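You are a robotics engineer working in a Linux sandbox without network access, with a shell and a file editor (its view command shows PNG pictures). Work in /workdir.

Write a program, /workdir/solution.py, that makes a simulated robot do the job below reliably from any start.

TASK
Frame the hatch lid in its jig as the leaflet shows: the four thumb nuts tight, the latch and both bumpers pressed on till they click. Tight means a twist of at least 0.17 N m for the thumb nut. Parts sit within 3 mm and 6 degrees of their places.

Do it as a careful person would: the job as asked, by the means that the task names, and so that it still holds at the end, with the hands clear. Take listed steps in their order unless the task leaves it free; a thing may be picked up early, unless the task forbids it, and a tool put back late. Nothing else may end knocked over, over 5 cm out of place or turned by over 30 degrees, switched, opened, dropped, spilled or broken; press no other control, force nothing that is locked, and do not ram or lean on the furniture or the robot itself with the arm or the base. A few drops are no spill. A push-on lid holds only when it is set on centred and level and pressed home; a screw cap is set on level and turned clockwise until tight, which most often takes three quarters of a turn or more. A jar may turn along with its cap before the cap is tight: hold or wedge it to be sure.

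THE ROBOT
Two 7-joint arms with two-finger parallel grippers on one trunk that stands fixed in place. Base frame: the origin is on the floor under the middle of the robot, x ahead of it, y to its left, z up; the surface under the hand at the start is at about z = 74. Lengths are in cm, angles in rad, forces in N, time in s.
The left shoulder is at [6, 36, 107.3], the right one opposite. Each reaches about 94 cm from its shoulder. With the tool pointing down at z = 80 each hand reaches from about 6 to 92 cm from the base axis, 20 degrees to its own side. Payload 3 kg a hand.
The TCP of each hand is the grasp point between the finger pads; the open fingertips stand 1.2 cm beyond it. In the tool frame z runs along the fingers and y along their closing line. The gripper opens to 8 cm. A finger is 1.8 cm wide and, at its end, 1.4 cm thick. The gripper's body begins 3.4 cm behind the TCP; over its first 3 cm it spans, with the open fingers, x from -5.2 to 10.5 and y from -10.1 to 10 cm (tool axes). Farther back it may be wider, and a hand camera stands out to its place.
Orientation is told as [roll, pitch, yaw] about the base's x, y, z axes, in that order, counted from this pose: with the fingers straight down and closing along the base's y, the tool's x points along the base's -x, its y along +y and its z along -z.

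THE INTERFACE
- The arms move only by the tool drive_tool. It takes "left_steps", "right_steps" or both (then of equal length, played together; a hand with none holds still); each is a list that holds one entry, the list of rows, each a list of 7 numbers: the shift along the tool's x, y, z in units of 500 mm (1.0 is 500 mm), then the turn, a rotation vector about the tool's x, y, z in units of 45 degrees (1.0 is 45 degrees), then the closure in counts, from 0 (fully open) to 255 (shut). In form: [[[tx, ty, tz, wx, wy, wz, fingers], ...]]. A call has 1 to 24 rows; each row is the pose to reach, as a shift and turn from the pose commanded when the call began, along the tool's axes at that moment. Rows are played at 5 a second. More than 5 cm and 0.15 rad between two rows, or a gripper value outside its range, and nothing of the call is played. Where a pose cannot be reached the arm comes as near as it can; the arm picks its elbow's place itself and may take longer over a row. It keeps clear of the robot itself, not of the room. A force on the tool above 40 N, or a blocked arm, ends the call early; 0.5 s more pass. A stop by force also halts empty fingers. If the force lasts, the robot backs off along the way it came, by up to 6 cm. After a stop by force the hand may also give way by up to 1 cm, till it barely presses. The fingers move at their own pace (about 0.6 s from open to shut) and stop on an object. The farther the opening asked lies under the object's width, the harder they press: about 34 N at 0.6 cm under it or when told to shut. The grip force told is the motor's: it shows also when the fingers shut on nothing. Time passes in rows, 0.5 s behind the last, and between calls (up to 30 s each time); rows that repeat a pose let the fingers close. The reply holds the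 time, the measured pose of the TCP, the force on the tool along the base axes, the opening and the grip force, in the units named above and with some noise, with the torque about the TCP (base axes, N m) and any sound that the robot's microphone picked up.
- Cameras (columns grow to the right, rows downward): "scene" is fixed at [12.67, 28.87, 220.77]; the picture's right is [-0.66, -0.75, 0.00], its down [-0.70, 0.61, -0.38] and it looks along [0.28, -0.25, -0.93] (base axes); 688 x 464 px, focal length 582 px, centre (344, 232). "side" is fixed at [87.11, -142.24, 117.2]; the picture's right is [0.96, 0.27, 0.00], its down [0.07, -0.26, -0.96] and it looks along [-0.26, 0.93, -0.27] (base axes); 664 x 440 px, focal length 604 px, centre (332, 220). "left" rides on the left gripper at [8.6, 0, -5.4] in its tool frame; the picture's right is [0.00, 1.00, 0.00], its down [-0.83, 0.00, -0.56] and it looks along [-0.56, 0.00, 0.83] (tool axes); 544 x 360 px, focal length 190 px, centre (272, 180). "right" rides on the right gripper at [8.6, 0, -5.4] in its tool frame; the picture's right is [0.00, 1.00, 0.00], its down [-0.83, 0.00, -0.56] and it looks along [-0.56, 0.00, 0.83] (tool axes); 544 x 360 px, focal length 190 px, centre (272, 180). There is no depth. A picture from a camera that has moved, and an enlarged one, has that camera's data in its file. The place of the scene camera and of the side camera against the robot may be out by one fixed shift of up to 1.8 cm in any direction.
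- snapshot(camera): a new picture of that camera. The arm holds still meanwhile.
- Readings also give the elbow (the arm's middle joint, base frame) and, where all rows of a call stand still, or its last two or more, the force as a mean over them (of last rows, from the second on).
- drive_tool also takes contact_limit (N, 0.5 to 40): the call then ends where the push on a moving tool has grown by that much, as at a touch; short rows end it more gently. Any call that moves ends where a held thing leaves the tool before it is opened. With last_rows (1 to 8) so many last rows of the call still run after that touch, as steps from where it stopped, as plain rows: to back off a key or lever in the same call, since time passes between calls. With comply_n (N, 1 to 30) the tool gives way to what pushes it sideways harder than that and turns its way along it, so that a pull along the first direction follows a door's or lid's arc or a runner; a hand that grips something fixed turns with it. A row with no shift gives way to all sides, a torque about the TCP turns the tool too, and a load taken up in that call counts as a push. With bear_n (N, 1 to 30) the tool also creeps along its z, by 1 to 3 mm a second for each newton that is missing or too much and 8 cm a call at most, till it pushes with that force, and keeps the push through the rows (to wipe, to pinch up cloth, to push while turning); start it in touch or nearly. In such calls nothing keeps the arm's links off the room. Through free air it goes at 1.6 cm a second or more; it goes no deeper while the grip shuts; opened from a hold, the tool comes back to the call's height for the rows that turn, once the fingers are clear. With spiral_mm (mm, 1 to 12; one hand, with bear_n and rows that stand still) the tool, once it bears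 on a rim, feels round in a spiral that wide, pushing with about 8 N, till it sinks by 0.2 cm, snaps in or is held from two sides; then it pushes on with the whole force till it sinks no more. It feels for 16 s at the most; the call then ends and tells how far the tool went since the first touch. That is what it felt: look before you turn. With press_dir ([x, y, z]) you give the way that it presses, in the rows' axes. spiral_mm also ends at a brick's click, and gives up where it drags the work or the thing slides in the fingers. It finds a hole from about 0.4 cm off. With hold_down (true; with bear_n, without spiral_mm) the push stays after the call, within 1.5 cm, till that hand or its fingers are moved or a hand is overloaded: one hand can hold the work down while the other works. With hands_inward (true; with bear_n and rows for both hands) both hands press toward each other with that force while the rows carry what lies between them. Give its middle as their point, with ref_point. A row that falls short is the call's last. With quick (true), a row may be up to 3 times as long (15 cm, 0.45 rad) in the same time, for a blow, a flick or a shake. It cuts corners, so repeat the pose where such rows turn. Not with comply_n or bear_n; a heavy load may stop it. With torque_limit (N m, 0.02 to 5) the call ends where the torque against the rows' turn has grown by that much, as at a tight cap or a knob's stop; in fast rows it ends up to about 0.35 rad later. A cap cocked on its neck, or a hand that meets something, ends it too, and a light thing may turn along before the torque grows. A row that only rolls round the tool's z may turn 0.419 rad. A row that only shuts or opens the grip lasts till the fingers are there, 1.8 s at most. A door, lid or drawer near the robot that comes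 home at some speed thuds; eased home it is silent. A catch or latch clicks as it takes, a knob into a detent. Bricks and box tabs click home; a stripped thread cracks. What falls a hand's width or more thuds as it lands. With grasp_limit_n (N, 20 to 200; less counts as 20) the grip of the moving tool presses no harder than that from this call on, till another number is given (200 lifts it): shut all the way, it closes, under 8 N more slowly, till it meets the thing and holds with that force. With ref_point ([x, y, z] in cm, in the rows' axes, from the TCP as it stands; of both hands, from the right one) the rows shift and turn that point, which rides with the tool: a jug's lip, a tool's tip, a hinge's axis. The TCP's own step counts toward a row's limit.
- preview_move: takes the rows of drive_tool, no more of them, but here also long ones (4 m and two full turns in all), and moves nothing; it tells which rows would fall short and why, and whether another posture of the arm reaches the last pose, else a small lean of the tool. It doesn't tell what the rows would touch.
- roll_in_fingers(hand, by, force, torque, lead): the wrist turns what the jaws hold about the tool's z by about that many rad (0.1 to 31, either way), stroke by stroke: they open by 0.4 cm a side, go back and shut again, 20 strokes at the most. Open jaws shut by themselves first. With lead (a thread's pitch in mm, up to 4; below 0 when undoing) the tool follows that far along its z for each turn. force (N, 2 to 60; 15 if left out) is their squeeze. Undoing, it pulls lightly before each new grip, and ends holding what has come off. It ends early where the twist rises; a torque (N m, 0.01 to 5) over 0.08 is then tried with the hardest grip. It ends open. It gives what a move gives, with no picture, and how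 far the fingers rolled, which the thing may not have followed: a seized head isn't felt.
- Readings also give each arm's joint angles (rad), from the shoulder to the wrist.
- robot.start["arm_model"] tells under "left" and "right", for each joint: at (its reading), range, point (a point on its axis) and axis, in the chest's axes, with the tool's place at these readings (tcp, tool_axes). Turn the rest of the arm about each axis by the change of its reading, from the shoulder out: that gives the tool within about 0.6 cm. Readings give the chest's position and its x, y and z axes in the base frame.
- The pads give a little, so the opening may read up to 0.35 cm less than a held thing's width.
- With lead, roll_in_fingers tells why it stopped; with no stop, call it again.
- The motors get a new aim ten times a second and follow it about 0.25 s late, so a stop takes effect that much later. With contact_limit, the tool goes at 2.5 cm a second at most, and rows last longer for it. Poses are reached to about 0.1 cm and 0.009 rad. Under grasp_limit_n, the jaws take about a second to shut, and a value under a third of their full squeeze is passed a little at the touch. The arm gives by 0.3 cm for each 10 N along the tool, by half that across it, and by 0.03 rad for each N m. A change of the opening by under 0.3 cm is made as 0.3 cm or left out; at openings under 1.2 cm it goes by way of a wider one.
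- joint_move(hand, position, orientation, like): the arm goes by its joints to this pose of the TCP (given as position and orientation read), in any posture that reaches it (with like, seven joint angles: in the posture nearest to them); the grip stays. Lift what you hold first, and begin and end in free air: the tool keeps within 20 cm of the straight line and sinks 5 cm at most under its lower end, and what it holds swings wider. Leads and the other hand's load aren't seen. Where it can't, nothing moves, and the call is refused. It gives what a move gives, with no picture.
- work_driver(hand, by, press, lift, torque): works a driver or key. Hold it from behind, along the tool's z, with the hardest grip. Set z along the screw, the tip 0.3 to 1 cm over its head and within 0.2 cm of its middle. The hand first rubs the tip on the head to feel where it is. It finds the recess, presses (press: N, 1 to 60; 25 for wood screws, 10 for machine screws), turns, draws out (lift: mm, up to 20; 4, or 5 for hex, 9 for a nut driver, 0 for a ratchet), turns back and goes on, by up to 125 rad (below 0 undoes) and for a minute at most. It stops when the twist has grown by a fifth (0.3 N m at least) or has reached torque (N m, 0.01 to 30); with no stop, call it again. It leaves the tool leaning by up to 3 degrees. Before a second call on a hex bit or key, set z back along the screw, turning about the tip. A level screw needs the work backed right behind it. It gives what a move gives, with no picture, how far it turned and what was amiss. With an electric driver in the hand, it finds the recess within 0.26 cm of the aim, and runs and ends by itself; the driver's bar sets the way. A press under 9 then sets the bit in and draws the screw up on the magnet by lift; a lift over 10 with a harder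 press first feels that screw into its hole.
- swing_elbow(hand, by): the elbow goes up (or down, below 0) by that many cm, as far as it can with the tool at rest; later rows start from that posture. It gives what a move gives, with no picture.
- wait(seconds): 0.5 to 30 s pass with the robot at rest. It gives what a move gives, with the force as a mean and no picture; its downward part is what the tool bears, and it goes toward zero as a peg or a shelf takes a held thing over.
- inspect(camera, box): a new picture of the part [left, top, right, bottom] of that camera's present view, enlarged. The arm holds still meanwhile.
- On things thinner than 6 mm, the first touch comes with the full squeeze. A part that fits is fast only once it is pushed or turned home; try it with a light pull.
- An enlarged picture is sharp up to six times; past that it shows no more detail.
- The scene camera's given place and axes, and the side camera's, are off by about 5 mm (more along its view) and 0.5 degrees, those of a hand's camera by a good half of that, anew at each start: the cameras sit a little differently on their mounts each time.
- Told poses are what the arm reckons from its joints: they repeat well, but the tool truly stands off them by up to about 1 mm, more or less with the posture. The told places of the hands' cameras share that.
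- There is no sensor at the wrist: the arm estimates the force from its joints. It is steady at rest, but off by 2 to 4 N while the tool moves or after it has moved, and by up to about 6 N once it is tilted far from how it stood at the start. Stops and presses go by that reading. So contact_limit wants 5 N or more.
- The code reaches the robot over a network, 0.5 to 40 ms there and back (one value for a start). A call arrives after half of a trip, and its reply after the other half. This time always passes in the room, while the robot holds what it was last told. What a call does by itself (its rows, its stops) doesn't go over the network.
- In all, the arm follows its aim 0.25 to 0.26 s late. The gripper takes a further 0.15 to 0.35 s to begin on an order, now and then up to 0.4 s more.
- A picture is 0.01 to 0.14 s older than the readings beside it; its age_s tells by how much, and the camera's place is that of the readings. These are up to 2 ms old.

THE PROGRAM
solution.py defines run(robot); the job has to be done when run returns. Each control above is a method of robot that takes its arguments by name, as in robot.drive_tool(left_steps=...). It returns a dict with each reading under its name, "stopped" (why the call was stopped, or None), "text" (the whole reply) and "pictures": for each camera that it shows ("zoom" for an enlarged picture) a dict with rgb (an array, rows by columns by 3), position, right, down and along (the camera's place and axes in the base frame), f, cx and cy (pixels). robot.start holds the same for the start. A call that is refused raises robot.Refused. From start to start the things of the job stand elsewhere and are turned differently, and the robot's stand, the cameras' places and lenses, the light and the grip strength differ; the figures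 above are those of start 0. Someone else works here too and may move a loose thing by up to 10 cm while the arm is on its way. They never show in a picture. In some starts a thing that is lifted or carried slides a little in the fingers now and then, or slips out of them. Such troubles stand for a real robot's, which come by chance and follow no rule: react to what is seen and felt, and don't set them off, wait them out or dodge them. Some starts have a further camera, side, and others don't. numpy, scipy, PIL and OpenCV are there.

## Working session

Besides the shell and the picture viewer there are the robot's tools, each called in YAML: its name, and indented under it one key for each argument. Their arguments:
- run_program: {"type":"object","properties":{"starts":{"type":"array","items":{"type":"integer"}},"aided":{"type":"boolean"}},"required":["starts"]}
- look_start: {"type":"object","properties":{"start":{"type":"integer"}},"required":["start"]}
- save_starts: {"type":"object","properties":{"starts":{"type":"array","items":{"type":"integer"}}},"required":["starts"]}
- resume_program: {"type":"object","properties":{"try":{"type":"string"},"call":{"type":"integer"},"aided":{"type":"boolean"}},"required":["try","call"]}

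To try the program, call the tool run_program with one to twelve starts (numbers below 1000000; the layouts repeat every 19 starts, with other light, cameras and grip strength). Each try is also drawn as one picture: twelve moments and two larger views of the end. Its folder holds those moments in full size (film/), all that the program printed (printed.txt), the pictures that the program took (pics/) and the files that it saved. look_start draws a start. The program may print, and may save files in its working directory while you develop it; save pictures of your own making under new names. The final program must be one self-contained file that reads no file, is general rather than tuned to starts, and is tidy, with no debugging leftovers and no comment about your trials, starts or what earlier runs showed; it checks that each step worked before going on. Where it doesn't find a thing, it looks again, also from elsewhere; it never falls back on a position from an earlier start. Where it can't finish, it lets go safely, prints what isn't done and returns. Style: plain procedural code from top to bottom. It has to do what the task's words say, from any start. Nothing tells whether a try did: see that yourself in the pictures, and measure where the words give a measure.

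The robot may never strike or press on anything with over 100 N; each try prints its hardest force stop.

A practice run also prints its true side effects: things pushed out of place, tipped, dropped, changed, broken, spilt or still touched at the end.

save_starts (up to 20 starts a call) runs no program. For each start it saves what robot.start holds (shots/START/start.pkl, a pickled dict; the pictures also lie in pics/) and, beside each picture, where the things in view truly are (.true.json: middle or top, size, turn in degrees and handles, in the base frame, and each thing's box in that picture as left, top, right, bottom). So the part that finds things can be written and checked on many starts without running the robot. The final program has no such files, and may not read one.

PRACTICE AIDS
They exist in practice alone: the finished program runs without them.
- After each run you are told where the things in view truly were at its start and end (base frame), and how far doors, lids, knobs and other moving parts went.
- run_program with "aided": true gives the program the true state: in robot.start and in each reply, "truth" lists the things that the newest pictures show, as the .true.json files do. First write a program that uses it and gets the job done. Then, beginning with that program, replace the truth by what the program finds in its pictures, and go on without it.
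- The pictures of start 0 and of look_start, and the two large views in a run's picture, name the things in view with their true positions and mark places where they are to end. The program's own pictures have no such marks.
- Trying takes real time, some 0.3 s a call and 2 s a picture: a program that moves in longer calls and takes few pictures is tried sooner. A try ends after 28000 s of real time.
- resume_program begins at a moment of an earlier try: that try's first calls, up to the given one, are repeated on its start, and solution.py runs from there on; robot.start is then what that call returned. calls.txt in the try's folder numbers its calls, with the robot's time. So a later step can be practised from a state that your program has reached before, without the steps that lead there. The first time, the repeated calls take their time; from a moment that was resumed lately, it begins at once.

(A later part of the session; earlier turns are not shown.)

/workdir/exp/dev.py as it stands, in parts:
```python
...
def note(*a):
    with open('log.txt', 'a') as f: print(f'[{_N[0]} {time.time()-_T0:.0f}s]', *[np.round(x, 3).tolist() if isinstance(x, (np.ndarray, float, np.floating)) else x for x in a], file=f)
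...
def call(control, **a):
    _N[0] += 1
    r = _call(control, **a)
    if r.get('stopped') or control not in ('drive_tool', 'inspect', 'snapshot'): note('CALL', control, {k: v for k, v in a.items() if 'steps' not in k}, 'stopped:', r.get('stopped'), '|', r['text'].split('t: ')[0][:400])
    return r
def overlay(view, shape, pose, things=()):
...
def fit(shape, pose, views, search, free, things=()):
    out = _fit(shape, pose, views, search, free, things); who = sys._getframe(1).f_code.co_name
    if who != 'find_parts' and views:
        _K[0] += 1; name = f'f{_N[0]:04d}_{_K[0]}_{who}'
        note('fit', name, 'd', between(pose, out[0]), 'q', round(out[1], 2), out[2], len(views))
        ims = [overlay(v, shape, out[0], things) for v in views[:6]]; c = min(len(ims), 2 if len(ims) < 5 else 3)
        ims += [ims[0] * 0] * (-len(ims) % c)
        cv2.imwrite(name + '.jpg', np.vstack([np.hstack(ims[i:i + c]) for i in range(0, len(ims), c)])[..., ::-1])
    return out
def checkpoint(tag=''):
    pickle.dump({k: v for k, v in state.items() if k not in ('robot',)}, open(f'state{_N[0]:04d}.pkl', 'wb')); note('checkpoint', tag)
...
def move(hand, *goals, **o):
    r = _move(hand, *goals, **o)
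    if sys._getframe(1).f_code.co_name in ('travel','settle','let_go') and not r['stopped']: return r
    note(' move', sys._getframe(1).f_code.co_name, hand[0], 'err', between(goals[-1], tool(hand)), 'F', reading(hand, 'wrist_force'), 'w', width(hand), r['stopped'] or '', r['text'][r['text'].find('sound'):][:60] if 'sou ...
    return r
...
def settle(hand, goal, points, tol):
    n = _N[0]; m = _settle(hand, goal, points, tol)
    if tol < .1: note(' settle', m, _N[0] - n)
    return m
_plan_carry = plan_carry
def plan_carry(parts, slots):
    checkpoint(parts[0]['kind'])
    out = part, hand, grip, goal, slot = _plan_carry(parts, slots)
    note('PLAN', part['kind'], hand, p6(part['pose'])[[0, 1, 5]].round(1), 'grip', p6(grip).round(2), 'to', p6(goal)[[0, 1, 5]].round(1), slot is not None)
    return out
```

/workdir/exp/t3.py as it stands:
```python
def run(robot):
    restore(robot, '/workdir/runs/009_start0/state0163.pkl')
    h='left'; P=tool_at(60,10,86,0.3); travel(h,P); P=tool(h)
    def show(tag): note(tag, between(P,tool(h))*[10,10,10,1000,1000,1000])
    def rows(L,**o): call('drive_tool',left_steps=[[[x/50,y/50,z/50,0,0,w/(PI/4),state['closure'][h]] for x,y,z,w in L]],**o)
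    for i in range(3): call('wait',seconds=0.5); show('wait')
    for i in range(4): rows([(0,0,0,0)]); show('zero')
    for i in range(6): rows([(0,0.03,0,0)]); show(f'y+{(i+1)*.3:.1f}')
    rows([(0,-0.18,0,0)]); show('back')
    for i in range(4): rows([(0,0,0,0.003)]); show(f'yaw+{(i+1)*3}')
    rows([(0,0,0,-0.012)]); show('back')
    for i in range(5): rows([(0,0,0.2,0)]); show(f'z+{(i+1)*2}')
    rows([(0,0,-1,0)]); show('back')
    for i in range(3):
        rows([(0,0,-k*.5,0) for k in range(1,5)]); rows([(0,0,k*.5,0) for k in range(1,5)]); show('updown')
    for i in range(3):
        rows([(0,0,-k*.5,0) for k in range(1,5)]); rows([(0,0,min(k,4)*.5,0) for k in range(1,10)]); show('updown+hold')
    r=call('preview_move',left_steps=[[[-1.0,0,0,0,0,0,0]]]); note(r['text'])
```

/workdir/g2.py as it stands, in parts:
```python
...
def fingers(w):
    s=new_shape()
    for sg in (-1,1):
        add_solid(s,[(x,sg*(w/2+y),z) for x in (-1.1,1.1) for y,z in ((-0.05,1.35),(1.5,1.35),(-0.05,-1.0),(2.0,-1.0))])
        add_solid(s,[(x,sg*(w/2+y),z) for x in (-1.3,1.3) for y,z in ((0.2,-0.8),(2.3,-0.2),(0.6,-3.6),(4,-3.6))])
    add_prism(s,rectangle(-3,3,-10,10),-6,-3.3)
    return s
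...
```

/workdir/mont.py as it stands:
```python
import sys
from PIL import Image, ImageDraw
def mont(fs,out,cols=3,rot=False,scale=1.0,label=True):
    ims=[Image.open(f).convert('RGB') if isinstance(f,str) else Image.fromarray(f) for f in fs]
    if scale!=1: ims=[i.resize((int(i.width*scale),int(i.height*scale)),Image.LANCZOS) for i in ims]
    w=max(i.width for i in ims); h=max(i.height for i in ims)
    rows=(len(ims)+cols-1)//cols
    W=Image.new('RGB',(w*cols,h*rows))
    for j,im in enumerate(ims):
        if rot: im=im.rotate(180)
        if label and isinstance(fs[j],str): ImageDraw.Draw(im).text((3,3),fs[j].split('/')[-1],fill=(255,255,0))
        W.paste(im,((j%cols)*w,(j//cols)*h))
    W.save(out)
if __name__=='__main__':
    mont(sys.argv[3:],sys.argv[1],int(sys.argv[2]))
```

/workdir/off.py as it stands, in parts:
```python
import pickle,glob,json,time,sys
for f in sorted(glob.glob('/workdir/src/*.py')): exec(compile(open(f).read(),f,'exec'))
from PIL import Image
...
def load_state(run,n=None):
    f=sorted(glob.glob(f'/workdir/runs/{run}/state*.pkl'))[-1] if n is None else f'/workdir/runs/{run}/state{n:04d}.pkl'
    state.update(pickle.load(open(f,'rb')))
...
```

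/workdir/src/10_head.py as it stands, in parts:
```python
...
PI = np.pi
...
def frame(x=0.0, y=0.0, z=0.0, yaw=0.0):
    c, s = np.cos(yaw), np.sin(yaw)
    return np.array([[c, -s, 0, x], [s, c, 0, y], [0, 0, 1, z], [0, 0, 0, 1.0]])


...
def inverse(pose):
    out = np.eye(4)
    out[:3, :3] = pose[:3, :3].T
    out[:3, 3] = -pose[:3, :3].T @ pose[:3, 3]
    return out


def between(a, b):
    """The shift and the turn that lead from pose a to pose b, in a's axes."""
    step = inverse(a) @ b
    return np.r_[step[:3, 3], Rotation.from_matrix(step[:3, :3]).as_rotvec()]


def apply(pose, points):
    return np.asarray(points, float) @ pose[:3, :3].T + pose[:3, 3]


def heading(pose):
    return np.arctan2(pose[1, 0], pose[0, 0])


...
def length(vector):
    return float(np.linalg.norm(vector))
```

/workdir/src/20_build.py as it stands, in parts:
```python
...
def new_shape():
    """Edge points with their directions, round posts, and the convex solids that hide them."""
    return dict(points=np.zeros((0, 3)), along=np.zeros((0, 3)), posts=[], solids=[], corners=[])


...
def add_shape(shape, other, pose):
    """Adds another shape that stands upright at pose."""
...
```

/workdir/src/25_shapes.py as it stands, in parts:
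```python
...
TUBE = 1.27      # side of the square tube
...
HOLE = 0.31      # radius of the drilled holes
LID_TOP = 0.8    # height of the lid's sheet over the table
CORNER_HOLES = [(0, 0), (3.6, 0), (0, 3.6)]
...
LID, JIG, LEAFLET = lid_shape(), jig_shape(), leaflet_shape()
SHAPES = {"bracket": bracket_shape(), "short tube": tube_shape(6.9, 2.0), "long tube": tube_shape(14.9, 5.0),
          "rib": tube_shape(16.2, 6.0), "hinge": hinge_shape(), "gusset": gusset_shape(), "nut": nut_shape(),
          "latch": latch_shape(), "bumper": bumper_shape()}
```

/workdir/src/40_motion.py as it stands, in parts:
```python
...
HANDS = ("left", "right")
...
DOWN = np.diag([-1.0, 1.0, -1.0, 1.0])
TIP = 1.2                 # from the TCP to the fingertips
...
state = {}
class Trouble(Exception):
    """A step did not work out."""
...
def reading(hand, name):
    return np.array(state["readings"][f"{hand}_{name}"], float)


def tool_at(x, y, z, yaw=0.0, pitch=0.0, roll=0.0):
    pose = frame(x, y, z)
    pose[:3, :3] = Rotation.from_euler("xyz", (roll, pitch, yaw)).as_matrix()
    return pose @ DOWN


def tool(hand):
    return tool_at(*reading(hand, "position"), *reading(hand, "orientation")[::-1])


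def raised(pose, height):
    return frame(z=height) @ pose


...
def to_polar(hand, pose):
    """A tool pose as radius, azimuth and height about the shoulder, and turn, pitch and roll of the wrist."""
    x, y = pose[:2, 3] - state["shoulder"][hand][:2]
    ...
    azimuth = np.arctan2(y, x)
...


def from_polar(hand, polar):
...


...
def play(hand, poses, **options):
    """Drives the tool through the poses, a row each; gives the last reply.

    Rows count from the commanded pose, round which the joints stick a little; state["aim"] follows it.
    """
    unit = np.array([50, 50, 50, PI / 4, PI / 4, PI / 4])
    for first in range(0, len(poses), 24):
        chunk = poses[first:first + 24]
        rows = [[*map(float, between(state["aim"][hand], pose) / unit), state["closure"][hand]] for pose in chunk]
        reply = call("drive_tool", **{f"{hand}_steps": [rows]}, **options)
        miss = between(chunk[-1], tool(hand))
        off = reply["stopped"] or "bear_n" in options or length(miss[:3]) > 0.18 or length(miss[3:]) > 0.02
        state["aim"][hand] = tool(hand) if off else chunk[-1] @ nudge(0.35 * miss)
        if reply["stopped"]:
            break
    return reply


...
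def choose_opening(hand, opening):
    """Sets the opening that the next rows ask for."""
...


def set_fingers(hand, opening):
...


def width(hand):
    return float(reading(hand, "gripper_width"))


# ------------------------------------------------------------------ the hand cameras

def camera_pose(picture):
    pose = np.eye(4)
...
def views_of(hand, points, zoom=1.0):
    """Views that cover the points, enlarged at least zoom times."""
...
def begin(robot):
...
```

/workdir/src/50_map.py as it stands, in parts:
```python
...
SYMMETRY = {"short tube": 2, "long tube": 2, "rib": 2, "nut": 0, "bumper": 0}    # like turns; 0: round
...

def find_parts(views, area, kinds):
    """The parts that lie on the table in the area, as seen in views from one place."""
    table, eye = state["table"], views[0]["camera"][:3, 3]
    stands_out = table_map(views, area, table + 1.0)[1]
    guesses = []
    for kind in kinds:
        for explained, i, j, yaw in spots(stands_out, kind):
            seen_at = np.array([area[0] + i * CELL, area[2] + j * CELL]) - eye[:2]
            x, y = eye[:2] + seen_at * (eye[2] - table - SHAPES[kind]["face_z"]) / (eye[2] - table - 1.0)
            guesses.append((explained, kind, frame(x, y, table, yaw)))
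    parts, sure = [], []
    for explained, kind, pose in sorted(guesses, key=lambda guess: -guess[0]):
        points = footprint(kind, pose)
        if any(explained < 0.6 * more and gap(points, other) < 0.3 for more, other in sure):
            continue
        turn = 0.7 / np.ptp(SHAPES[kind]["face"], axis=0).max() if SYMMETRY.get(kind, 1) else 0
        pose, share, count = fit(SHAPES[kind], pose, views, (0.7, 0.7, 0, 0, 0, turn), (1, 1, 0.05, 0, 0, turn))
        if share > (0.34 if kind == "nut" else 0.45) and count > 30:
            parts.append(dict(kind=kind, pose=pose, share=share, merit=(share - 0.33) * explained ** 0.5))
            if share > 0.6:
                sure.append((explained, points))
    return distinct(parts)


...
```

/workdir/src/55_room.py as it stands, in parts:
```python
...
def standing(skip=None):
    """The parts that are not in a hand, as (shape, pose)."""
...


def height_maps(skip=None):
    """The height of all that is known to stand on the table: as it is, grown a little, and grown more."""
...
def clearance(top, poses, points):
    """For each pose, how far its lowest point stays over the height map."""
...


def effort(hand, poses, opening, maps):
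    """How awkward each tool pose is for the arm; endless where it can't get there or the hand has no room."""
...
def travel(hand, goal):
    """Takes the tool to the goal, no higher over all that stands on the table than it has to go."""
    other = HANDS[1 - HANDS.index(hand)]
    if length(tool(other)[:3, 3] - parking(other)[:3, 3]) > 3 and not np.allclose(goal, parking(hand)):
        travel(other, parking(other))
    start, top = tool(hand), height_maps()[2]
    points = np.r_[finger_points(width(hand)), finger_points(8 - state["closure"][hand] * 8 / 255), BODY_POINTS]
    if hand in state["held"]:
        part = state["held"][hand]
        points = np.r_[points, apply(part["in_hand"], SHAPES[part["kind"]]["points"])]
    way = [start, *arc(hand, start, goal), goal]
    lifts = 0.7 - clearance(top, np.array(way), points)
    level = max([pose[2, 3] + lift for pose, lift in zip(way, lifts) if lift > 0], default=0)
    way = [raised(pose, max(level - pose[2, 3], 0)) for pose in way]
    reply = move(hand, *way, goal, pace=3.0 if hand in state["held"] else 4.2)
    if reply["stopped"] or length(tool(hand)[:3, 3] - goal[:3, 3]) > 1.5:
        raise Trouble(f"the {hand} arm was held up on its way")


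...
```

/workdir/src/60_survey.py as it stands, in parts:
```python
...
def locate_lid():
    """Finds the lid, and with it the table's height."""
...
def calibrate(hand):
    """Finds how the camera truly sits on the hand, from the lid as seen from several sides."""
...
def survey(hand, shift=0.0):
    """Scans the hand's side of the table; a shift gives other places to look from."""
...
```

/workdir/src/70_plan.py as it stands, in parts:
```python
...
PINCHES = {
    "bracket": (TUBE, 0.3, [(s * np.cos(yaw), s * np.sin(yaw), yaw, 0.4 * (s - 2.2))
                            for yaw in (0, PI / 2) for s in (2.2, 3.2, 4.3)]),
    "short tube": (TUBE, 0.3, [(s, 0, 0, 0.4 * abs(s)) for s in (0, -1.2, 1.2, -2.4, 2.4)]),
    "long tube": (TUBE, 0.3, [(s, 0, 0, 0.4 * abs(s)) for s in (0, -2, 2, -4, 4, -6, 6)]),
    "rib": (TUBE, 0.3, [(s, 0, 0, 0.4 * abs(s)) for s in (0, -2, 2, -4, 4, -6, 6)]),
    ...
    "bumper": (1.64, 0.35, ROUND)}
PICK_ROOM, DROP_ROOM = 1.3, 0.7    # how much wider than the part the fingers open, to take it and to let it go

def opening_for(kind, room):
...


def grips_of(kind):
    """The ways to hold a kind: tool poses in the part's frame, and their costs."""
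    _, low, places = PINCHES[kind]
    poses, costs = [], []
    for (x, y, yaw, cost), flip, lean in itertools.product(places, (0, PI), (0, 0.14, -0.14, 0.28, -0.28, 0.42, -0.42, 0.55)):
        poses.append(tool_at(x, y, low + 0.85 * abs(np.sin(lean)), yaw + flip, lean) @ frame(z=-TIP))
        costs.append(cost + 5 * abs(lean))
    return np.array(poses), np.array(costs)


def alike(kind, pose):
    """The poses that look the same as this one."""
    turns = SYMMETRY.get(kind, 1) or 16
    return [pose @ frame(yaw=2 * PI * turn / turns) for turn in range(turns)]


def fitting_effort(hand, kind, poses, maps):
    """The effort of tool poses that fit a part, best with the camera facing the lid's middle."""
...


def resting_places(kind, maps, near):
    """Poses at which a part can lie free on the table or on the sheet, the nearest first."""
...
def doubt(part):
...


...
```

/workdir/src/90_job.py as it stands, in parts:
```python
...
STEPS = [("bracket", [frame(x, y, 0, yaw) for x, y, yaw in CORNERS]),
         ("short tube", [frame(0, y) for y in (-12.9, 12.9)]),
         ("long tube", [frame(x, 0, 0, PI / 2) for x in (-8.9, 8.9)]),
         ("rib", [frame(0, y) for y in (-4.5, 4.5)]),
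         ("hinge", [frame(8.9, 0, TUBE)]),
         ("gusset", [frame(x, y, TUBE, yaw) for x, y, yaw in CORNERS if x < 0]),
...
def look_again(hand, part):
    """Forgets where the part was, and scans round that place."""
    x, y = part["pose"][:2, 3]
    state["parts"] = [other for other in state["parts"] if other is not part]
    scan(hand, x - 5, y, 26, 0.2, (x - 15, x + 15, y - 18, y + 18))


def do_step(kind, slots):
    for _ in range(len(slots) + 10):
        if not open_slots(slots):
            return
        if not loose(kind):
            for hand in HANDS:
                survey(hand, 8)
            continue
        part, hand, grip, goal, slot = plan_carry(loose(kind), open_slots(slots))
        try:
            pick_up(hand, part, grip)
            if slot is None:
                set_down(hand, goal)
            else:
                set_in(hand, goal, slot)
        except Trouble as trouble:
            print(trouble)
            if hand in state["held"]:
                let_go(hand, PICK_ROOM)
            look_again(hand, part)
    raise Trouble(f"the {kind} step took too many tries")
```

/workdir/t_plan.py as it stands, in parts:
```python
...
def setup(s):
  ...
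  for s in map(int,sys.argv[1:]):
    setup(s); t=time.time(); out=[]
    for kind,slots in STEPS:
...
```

```bash
cd /workdir
for r in runs/013_start1 runs/013_start16; do grep -A14 "PLAN short" $r/log.txt | grep -v "pick_up\|CALL\|checkp" | cut -c1-135; done; grep -m1 -A1 "PLAN hinge" runs/013_start15/log.txt; ls runs/013_start15/*see_loose* | sed -n 11p; python3 - <<'E'
from off import *
for r in ('013_start1','013_start15','013_start16'):
    load_state(r); print(state['lid'][:3,3].round(2),state['leaflet'][:3,3].round(1),round(heading(state['leaflet']),2))
E
```

```text
[159 168s] PLAN short tube left [42.7, 28.0, 0.2] grip [0.0, 0.0, 1.5, 3.14, 0.0, -0.0] to [61.0, 17.9, 3.1] True
[162 173s] fit f0162_37_see_loose d [0.133, 0.002, -0.049, -0.0, -0.0, 0.002] q 0.91 116 1
[167 177s] fit f0167_38_see_held d [0.004, 0.001, -0.117, 0.0, -0.001, 0.001] q 0.85 92 1
[170 182s] fit f0170_39_see_held d [-0.074, 0.023, -0.003, 0.0, 0.011, 0.001] q 0.87 93 1
[174 184s] fit f0174_40_see_lid d [0.041, 0.053, 0.024, -0.001, 0.004, 0.002] q 0.73 687 4
[178 186s]  settle 0.027 4
[179 189s]  move set_in l err [-0.106, 0.003, -1.213, 0.001, -0.007, 0.002] F [0.9, 0.1, 1.1] w 1.17 stopped in row 7 (left hand): the 
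[183 192s] fit f0183_41_see_lid d [0.016, 0.064, 0.043, -0.0, 0.004, 0.001] q 0.65 1067 2
[183 192s] fit f0183_42_set_in d [0.086, -0.042, 0.057, -0.024, -0.013, -0.006] q 0.79 192 2
[183 192s] PLAN short tube left [42.7, 50.7, 0.0] grip [0.0, 0.0, 1.5, 3.14, 0.0, 3.14] to [61.0, -7.9, 3.1] True
[185 194s] fit f0185_43_see_loose d [-0.079, -0.018, -0.015, -0.0, 0.0, -0.0] q 0.85 117 1
[190 197s] fit f0190_44_see_held d [0.065, -0.009, -0.046, -0.001, 0.012, 0.002] q 0.88 92 1
[193 203s] fit f0193_45_see_held d [0.103, -0.019, -0.097, -0.001, -0.011, 0.002] q 0.83 92 1
[197 204s] fit f0197_46_see_lid d [0.029, 0.062, 0.088, 0.003, 0.002, 0.003] q 0.74 734 4
[198 205s]  settle 0.029 1
[199 207s]  move set_in l err [-0.001, 0.041, -0.009, 0.003, -0.0, -0.001] F [0.3, 0.6, -0.7] w 1.17  
[203 210s] fit f0203_47_see_lid d [-0.001, 0.059, 0.122, 0.002, 0.002, 0.004] q 0.64 971 2
[203 210s] fit f0203_48_set_in d [0.021, 0.037, -0.039, 0.007, 0.004, -0.004] q 0.75 184 2
[203 210s] PLAN long tube right [72.5, -21.7, 0.2] grip [0.0, 0.0, 1.5, 3.14, 0.0, 3.14] to [69.9, 5.0, 1.6] True
[208 215s] fit f0208_49_see_loose d [0.092, 0.019, -0.053, 0.0, 0.0, 0.0] q 0.87 173 2
[172 147s] PLAN short tube left [56.7, 30.1, 1.4] grip [0.0, 0.0, 1.5, 3.14, 0.0, -0.0] to [66.0, 18.0, -3.1] True
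[174 149s] fit f0174_37_see_loose d [0.135, 0.069, -0.028, -0.0, -0.0, -0.002] q 0.84 117 1
[179 152s] fit f0179_38_see_held d [-0.0, 0.002, -0.119, -0.0, 0.004, 0.001] q 0.79 91 1
[181 156s] fit f0181_39_see_held d [-0.035, 0.027, -0.013, 0.0, 0.006, -0.001] q 0.88 94 1
[185 157s] fit f0185_40_see_lid d [0.06, -0.06, 0.028, -0.001, -0.003, -0.004] q 0.75 741 4
[188 159s]  settle 0.031 3
[189 161s]  move set_in l err [-0.108, 0.033, -1.324, 0.003, -0.006, 0.004] F [0.0, 0.2, 0.3] w 1.17 stopped in row 7 (left hand): the 
[193 164s] fit f0193_41_see_lid d [0.096, -0.071, 0.038, 0.0, -0.001, -0.003] q 0.66 1119 2
[193 164s] fit f0193_42_set_in d [0.058, -0.018, 0.016, -0.017, -0.011, -0.01] q 0.82 194 2
[193 164s] PLAN short tube left [62.3, 56.9, 1.9] grip [0.0, 0.0, 1.5, 3.14, 0.0, -0.0] to [66.0, -7.8, 0.0] True
[195 166s] fit f0195_43_see_loose d [0.2, 0.099, -0.014, -0.0, -0.0, -0.002] q 0.85 117 1
[200 170s] fit f0200_44_see_held d [0.132, -0.054, -0.051, 0.0, 0.006, -0.0] q 0.95 91 1
[203 175s] fit f0203_45_see_held d [-0.008, 0.004, -0.023, 0.0, -0.001, -0.001] q 0.86 92 1
[207 177s] fit f0207_46_see_lid d [0.055, -0.094, 0.029, 0.0, -0.002, -0.003] q 0.76 821 4
[212 180s]  settle 0.037 5
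[213 181s]  move set_in l err [0.015, -0.003, -0.073, -0.0, -0.002, -0.001] F [-0.2, 0.9, 2.7] w 1.17  
[217 185s] fit f0217_47_see_lid d [0.069, -0.107, 0.075, -0.001, -0.003, -0.002] q 0.69 981 2
[217 185s] fit f0217_48_set_in d [0.024, 0.03, -0.003, 0.014, -0.007, -0.002] q 0.8 182 2
[217 185s] PLAN long tube right [72.5, -19.6, 0.1] grip [0.0, 0.0, 1.5, 3.14, 0.0, 3.14] to [57.1, 5.1, 1.6] True
[222 190s] fit f0222_49_see_loose d [0.041, -0.022, -0.038, 0.0, 0.0, -0.001] q 0.92 172 2
[311 282s] PLAN hinge right [45.1, -2.2, 3.1] grip [1.05, 0.0, 2.2, 3.14, 0.0, 1.57] to [66.8, -18.0, 1.6] False
[314 284s] fit f0314_73_see_loose d [0.076, 0.202, -0.013, 0.0, -0.0, -0.006] q 0.52 238 2
runs/013_start15/f0314_73_see_loose.jpg
[60.97  5.02 74.89] [84.2  6.5 74.1] -0.12
[ 6.104e+01 -3.000e-02  7.487e+01] [85.   1.3 74.1] 0.05
[65.98  5.06 74.88] [90.1  3.4 74.1] -0.02
```

```bash
cd /workdir && python3 - <<'E'
def sub(f,a,b):
    f='/workdir/src/'+f; s=open(f).read(); assert a in s,(f,a); open(f,'w').write(s.replace(a,b))
sub('25_shapes.py','LID_TOP = 0.8 ','LID_TOP = 0.9 ')
sub('50_map.py','''        pose, share, count = fit(SHAPES[kind], pose, views, (0.7, 0.7, 0, 0, 0, turn), (1, 1, 0.05, 0, 0, turn))
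''','''        pose, share, count = fit_flat(kind, pose, views)
''')
sub('50_map.py','''        turn = 0.7 / np.ptp(SHAPES[kind]["face"], axis=0).max() if SYMMETRY.get(kind, 1) else 0
''','')
sub('50_map.py','def find_parts(','''def fit_flat(kind, pose, views, things=()):
    """Fits a part that lies flat near the pose, and tries it turned round where its outline leaves doubt."""
    turn = 0.9 / np.ptp(SHAPES[kind]["face"], axis=0).max() if SYMMETRY.get(kind, 1) else 0
    yaws = {"hinge": (0, PI), "latch": (0, PI / 2, PI, -PI / 2)}.get(kind, (0,))
    return max((fit(SHAPES[kind], pose @ frame(yaw=yaw), views, (0.7, 0.7, 0, 0, 0, turn), (1, 1, 0.04, 0, 0, turn), things)
                for yaw in yaws), key=lambda found: found[1])


def find_parts(''')
sub('40_motion.py','''        if reply["stopped"]:
            break
    return reply
''','''        if hand in state["held"] and not holds(hand, state["held"][hand]["kind"]):
            part = state["held"].pop(hand)
            part["pose"] = tool(hand) @ part["in_hand"]
            raise Trouble(f"the {part['kind']} slipped out of the fingers")
        if reply["stopped"]:
            break
    return reply
''')
sub('40_motion.py','''    return float(reading(hand, "gripper_width"))
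''','''    return float(reading(hand, "gripper_width"))


def holds(hand, kind):
    return width(hand) > 0.3 * PINCHES[kind][0]
''')
sub('55_room.py','''    lifts = 0.7 - clearance(top, np.array(way), points)
    level = max([pose[2, 3] + lift for pose, lift in zip(way, lifts) if lift > 0], default=0)
    way = [raised(pose, max(level - pose[2, 3], 0)) for pose in way]
''','''    heights = np.array([pose[2, 3] for pose in way])
    least = heights + 0.6 - clearance(top, np.array(way), points)
    least = ndimage.grey_dilation(least, structure=-1.5 * np.abs(np.arange(-12, 13)).clip(1) + 1.5, mode="nearest")
    way = [raised(pose, lift) for pose, lift in zip(way, np.maximum(least - heights, 0))]
''')
s=open('/workdir/src/70_plan.py').read()
a=s.index('def grips_of'); b=s.index('def alike')
s=s[:a]+'''def grips_of(kind, rolls=(0,)):
    """The ways to hold a kind: tool poses in the part's frame, and their costs.

    The tool may lean along the pinched wall and, with a roll, across it.
    """
    _, low, places = PINCHES[kind]
    poses, costs = [], []
    for (x, y, yaw, cost), flip, lean, roll in itertools.product(places, (0, PI), LEANS, rolls):
        dip = 0.85 * abs(np.sin(lean)) + max((opening_for(kind, PICK_ROOM) / 2 + 1.4) * abs(np.sin(roll)) - 0.17, 0)
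        poses.append(tool_at(x, y, low + dip + 0.3, yaw + flip, lean, roll) @ frame(z=0.3 - TIP))
        costs.append(cost + 5 * abs(lean) + 10 * abs(roll))
    return np.array(poses), np.array(costs)


'''+s[b:]
s=s.replace('PICK_ROOM, DROP_ROOM = 1.3, 0.7 ','LEANS = (0, 0.14, -0.14, 0.28, -0.28, 0.42, -0.42, 0.55)\nPICK_ROOM, DROP_ROOM = 1.0, 0.7 ')
a=s.index('def plan_carry')
s=s[:a]+'''def plan_carry(parts, slots):
    """The best carry that brings one of the parts into a slot or, failing that, to a place from where it gets there.

    Gives the part, the hand, the grip, the goal, and the slot or None.
    """
    kind, lid = parts[0]["kind"], state["lid"]
    grips, costs = grips_of(kind)
    opening, carries, known = opening_for(kind, PICK_ROOM), [], []
    goals = [(slot, lid @ pose) for slot in slots for pose in alike(kind, slot)]
    for part in parts:
        maps = height_maps(part)
        taking = np.array([effort(hand, part["pose"] @ grips, opening, maps) for hand in HANDS])
        fitting = np.array([[fitting_effort(hand, kind, goal @ grips, maps) for hand in HANDS] for _, goal in goals]) + costs
        total = taking + fitting + doubt(part)
        goal, hand, grip = np.unravel_index(total.argmin(), total.shape)
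        carries.append((total.min(), part, HANDS[hand], grips[grip], goals[goal][1], goals[goal][0]))
        known.append((part, maps, fitting.min(0)))
    for rolls, enough in (((0,), 5), ((0.13, -0.13), 99), ((0.24, -0.24), 99)):
        if min(carry[0] for carry in carries) < enough:
            continue
        first_grips, first_costs = grips_of(kind, rolls)
        for part, maps, fitting in known:
            taking = np.array([effort(hand, part["pose"] @ first_grips, opening, maps) for hand in HANDS]) + first_costs
            rests = resting_places(kind, maps, lid[:2, 3] - (6, 0)) if np.isfinite(taking.min()) else ()
            for rest in itertools.islice(rests, 120):
                turned = np.array(alike(kind, rest))
                first = taking + np.stack([effort(hand, turned[:, None] @ first_grips, opening, maps) for hand in HANDS], 1)
                second = fitting + np.array([effort(hand, rest @ grips, opening, maps) for hand in HANDS])
                turn, hand, grip = np.unravel_index(first.argmin(), first.shape)
                cost = 4 + 0.5 * first.min() + second.min() + doubt(part) + 0.03 * length(rest[:2, 3] - lid[:2, 3])
                carries.append((cost, part, HANDS[hand], first_grips[grip], turned[turn], None))
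    best = min(carries, key=lambda carry: carry[0])
    if np.isinf(best[0]):
        raise Trouble(f"no way was found to carry a {kind}")
    return best[1:]
'''
open('/workdir/src/70_plan.py','w').write(s)
E
cat > src/80_handle.py <<'E'


# ------------------------------------------------------------------ close looks

def box_round(shape, pose, margin):
    corners = np.concatenate(shape["corners"])
    return apply(pose, list(itertools.product(*zip(corners.min(0) - margin, corners.max(0) + margin))))


def level(pose):
    return frame(*pose[:3, 3], heading(pose))


def tilt(pose):
    return float(np.arccos(np.clip(pose[2, 2], -1, 1)))


def see_loose(hand, part):
    """Takes a close look at a part that lies free; gives how far it is from where it was thought to be."""
    kind = part["kind"]
    views = views_of(hand, box_round(SHAPES[kind], part["pose"], 1.0), 2.0)
    pose, share, count = fit_flat(kind, part["pose"], views)
    if share < 0.55 or count < 30:
        raise Trouble(f"the {kind} is not where it was")
    moved = length(between(part["pose"], pose) * (1, 1, 0, 0, 0, 5))
    part.update(pose=frame(*pose[:2, 3], part["pose"][2, 3], heading(pose)), share=share)
    return moved


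def see_held(hand):
    """Finds how the part sits in the fingers."""
    part = state["held"][hand]
    kind, pivot = part["kind"], level(part["grip"] @ DOWN)
    shape, pose = add_shape(new_shape(), SHAPES[kind], inverse(pivot)), tool(hand) @ part["in_hand"] @ pivot
    views, roll = views_of(hand, box_round(shape, pose, 0.6), 2.5), abs(part["grip"][2, 1])
    best = (pose, 0.0, 0)
    for search in ((0.25, 0, 0.25, roll, 0.05, 0), (0.9, 0, 0.6, roll, 0.2, 0)):
        found = fit(shape, pose, views, search, (0.3, 0.05, 0.1, 0.01 + roll, 0.03, 0.01))
        best = max(best, found, key=lambda found: found[1])
        if best[1] > 0.78:
            break
    if best[1] < 0.5:
        raise Trouble(f"the {kind} was not made out in the fingers")
    part["in_hand"] = inverse(tool(hand)) @ best[0] @ inverse(pivot)


def see_lid(hand):
    """Finds the lid anew from where the hand is, with the parts that are on it; gives its pose and the views."""
    lid, shape = state["lid"], add_shape(new_shape(), LID, np.eye(4))
    for part in state["parts"]:
        if "slot" in part:
            add_shape(shape, SHAPES[part["kind"]], part["slot"])
    held = [(SHAPES[part["kind"]], tool(hand) @ part["in_hand"]) for part in state["held"].values()]
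    views = views_of(hand, apply(lid, LID["points"]), 2.0)
    seen, share, count = fit(shape, lid, views, (0.3, 0.3, 0.2, 0, 0, 0), (0.2, 0.2, 0.1, 0.004, 0.004, 0.01), held)
    if share < 0.35:
        raise Trouble("the lid was not made out")
    return seen, views


def see_seated(hand, part, seat):
    """Tells whether the part lies in its seat, a pose in the lid's frame."""
    kind = part["kind"]
    lid, views = see_lid(hand)
    views += views_of(hand, box_round(SHAPES[kind], lid @ seat, 0.5), 1.0)
    pose, share, _ = fit(SHAPES[kind], lid @ seat, views, (0.15, 0.15, 0.3, 0, 0, 0), (0.06, 0.06, 0.3, 0.03, 0.03, 0.01), standing(part))
    holes = apply(inverse(lid @ seat) @ pose, holes_of(kind))
    part["pose"] = pose
    return share > 0.55 and np.abs(holes - holes_of(kind)).max() < 0.2


def holes_of(kind):
    return np.array([(x, y, 0) for x, y in SHAPES[kind]["holes"]])


# ------------------------------------------------------------------ taking and fitting a part

def pick_up(hand, part, grip):
    """Takes the part, unless a close look calls for a new plan; tells whether it did."""
    kind = part["kind"]
    choose_opening(hand, opening_for(kind, PICK_ROOM))
    travel(hand, raised(part["pose"] @ grip, 4.5))
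    if see_loose(hand, part) > 0.7:
        return False
    goal = part["pose"] @ grip
    move(hand, raised(goal, 2.0), pace=2.0)
    settle(hand, raised(goal, 2.0), np.zeros((1, 3)), 0.1)
    if move(hand, goal, pace=0.4, contact_limit=8)["stopped"] and tool(hand)[2, 3] > goal[2, 3] + 0.3:
        raise Trouble(f"the fingers met something at the {kind}")
    set_fingers(hand, 0)
    if not holds(hand, kind) or width(hand) > PINCHES[kind][0] + 0.35:
        raise Trouble(f"the fingers did not close on the {kind}")
    part.update(grip=grip, in_hand=inverse(tool(hand)) @ part["pose"])
    state["held"][hand] = part
    move(hand, raised(goal, 0.8), pace=0.5)
    see_held(hand)
    return True


def let_go(hand, room):
    """Opens the fingers a little, and draws them up."""
    part = state["held"].pop(hand)
    part["pose"] = tool(hand) @ part["in_hand"]
    set_fingers(hand, opening_for(part["kind"], room))
    move(hand, raised(state["aim"][hand], 4.5), pace=1.5)


def set_down(hand, goal):
    part = state["held"][hand]
    travel(hand, raised(goal @ inverse(part["in_hand"]), 1.2))
    see_held(hand)
    move(hand, raised(goal @ inverse(part["in_hand"]), 0.03), pace=0.3, contact_limit=7)
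    let_go(hand, PICK_ROOM)
    part["pose"] = frame(*part["pose"][:2, 3], goal[2, 3], heading(part["pose"]))


# How far over its seat a part comes to rest on its pins before it is screwed or pressed home.
FIRST_REST = {"nut": 0.57, "latch": 0.3, "bumper": 0.3}


def thread_on(hand, seat):
    """Lines the held part up over its pins and lowers it on to them; gives the tool's pose with the part home."""
    part = state["held"][hand]
    kind, holes = part["kind"], holes_of(part["kind"])
    tips = [LID["pins"][np.linalg.norm(LID["pins"][:, :2] - at[:2], axis=1).argmin(), 2] for at in apply(seat, holes)]
    over = max(*tips, TUBE) - seat[2, 3]
    for attempt in range(3):
        hover = raised(state["lid"] @ seat @ inverse(part["in_hand"]), over + 0.7)
        if attempt:
            move(hand, raised(tool(hand), hover[2, 3] - tool(hand)[2, 3]), hover, pace=1.0)
        else:
            travel(hand, hover)
        see_held(hand)
        home = level(see_lid(hand)[0] @ seat) @ inverse(part["in_hand"])
        settle(hand, raised(home, over + 0.22), apply(part["in_hand"], holes), 0.04)
        rest = home[2, 3] + FIRST_REST.get(kind, 0)
        move(hand, raised(home, max(FIRST_REST.get(kind, 0) - 0.15, 0)), pace=0.2, contact_limit=9)
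        if tool(hand)[2, 3] > rest + 0.25:
            play(hand, [state["aim"][hand]] * 3, bear_n=10, spiral_mm=2)
        if tool(hand)[2, 3] < rest + 0.25:
            return home
    raise Trouble(f"the {kind} did not go on its pins")


def tighten(hand, home):
    """Runs the nut down its stud in long strokes, and draws it tight."""
    part, run = state["held"].pop(hand), 0.0
    radius, azimuth, _, turn, _, _ = to_polar(hand, home)
    while run < 27:
        height = home[2, 3] + FIRST_REST["nut"] - PITCH * run / (2 * PI)
        if run:
            set_fingers(hand, opening_for("nut", PICK_ROOM))
            spin(hand, -4.8)
            turn = 2.4
        move(hand, from_polar(hand, (radius, azimuth, height - 0.12, turn, 0, 0)), pace=1.0)
        set_fingers(hand, 0)
        if spin(hand, turn + 2.4, torque_limit=0.5)["stopped"]:
            break
        run += turn + 2.4
    for _ in range(4):
        reply = call("roll_in_fingers", hand=hand, by=14.0, lead=10 * PITCH, force=30, torque=0.35)
        state["aim"][hand] = tool(hand)
        if reply["stopped"]:
            break
    choose_opening(hand, width(hand))
    move(hand, raised(state["aim"][hand], 4.5), pace=1.5)
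    if "twist" not in str(reply["stopped"]):
        raise Trouble("a nut did not come tight")


PITCH = 0.1


def spin(hand, angle, **options):
    """Turns the tool about its own axis, clockwise from above."""
    for _ in range(2):
        turns = np.linspace(0, angle / 2, int(abs(angle) / 0.8) + 2)[1:]
        reply = play(hand, [state["aim"][hand] @ frame(yaw=turn) for turn in turns], **options)
        if reply["stopped"]:
            break
    return reply


def press_home(hand, home):
    """Presses the held part on till it clicks."""
    part = state["held"][hand]
    reply = play(hand, [state["aim"][hand]] * 6, bear_n=28, press_dir=list(-tool(hand)[2, :3]))
    move(hand, raised(home, 0.1), pace=0.5)
    let_go(hand, DROP_ROOM)


def set_in(hand, goal, slot):
    part = state["held"][hand]
    kind, seat = part["kind"], inverse(state["lid"]) @ goal
    home = thread_on(hand, seat)
    if kind == "nut":
        tighten(hand, home)
    elif kind in FIRST_REST:
        press_home(hand, home)
    else:
        let_go(hand, DROP_ROOM)
    if not see_seated(hand, part, seat):
        raise Trouble(f"the {kind} is not seated")
    part.update(pose=state["lid"] @ slot, slot=slot)
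E
python3 - <<'E'
def sub(f,a,b):
    f='/workdir/'+f; s=open(f).read(); assert a in s,(f,a); open(f,'w').write(s.replace(a,b))
sub('src/90_job.py','''            pick_up(hand, part, grip)
''','''            if not pick_up(hand, part, grip):
                continue
''')
sub('src/90_job.py','''    x, y = part["pose"][:2, 3]
''','''    x, y = part["pose"][:2, 3]
    move(hand, raised(tool(hand), 3))
''')
sub('exp/dev.py',"    if who != 'find_parts' and views:","    if who == '<genexpr>': who = sys._getframe(3).f_code.co_name\n    if who != 'find_parts' and views:")
sub('exp/dev.py',"""    if r.get('stopped') or control not in ('drive_tool', 'inspect', 'snapshot'): note('CALL', control, {k: v for k, v in a.items() if 'steps' not in k}, 'stopped:', r.get('stopped'), '|', r['text'].split('t: ')[0][:400])
""","""    extra = {k: v for k, v in r.items() if not k.startswith(('left', 'right', 'chest')) and k not in ('stopped', 'text', 't', 'pictures')}
    if r.get('stopped') or extra or 'bear_n' in a or control not in ('drive_tool', 'inspect', 'snapshot'):
        h = a.get('hand') or ('left' if 'left_steps' in a else 'right')
        note('CALL', control, {k: v for k, v in a.items() if 'steps' not in k and k != 'press_dir'}, str(r.get('stopped'))[:75], extra, 't', r['t'], r[h + '_position'], 'F', r[h + '_wrist_force'], 'w', r[h + '_gripper_width'])
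""")
sub('exp/dev.py',"""r['stopped'] or '', r['text'][r['text'].find('sound'):][:60] if 'sound' in r['text'] else '')""","""'STOP' if r['stopped'] else '')""")
sub('exp/dev.py',"in ('travel','settle','let_go')","in ('travel','settle','let_go','pick_up','tighten','look_again')")
sub('exp/dev.py',"def checkpoint(","""import builtins
def print(*a): note('PRINT', *a)
def checkpoint(""")
sub('t_plan.py',"setup(s); t","setup(s) if s<100 else load_state(f'013_start{s-100}'); t")
E
cat > exp/t2.py <<'E'
def run(robot):
    begin(robot)
    try:
        locate_lid()
        for hand in HANDS: calibrate(hand); survey(hand)
        checkpoint('surveyed')
        for kind, slots in STEPS: do_step(kind, slots[:1] if kind == 'nut' else slots)
        builtins.print('all done')
    except Exception as e:
        note(traceback.format_exc()); builtins.print(repr(e))
E
./build.sh exp/dev.py exp/t2.py; python3 t_plan.py 101 3 4 5 11 12 17 2>&1 | grep -v "Warn\|lean="
```

```text
101 3 ([23.0, 1.0], np.float64(-0.12)) loR0.2> loL riR riR hiL> hiL guL guL nuR nuR nuL nuL laR buR buR
Traceback (most recent call last):
  File "/workdir/t_plan.py", line 32, in <module>
    try: part,hand,grip,goal,slot=plan_carry(parts,slots)
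                                  ~~~~~~~~~~^^^^^^^^^^^^^
  File "/workdir/src/70_plan.py", line 87, in plan_carry
    total = taking + fitting + doubt(part)
                               ~~~~~^^^^^^
  File "/workdir/src/70_plan.py", line 71, in doubt
    return 25 * max(0.55 - part["share"], 0)
                           ~~~~^^^^^^^^^
KeyError: 'share'
```

```bash
cd /workdir && ls && wc -l src/*.py exp/*.py && cat build.sh
```

```text
__pycache__
build.sh
cal0.pkl
cal1.pkl
exp
g0.py
g1.py
g2.py
g3.py
g4.py
g5.py
g6.py
lib0.py
lidfree.pkl
mont.py
off.py
pics
runs
shots
solution.py
src
start0
t_det.py
t_leaf.py
t_nut.py
t_plan.py
t_rel.py
   61 src/10_head.py
   60 src/20_build.py
  158 src/25_shapes.py
  141 src/30_fit.py
  194 src/40_motion.py
  150 src/50_map.py
   93 src/55_room.py
   91 src/60_survey.py
  108 src/70_plan.py
  204 src/80_handle.py
   55 src/90_job.py
   57 exp/dev.py
   14 exp/survey.py
    8 exp/t1.py
   10 exp/t2.py
   18 exp/t3.py
 1422 total
#!/bin/bash
# usage: build.sh [extra files appended after src]
cd /workdir; cat src/*.py "$@" > solution.py; python3 -m py_compile solution.py
```

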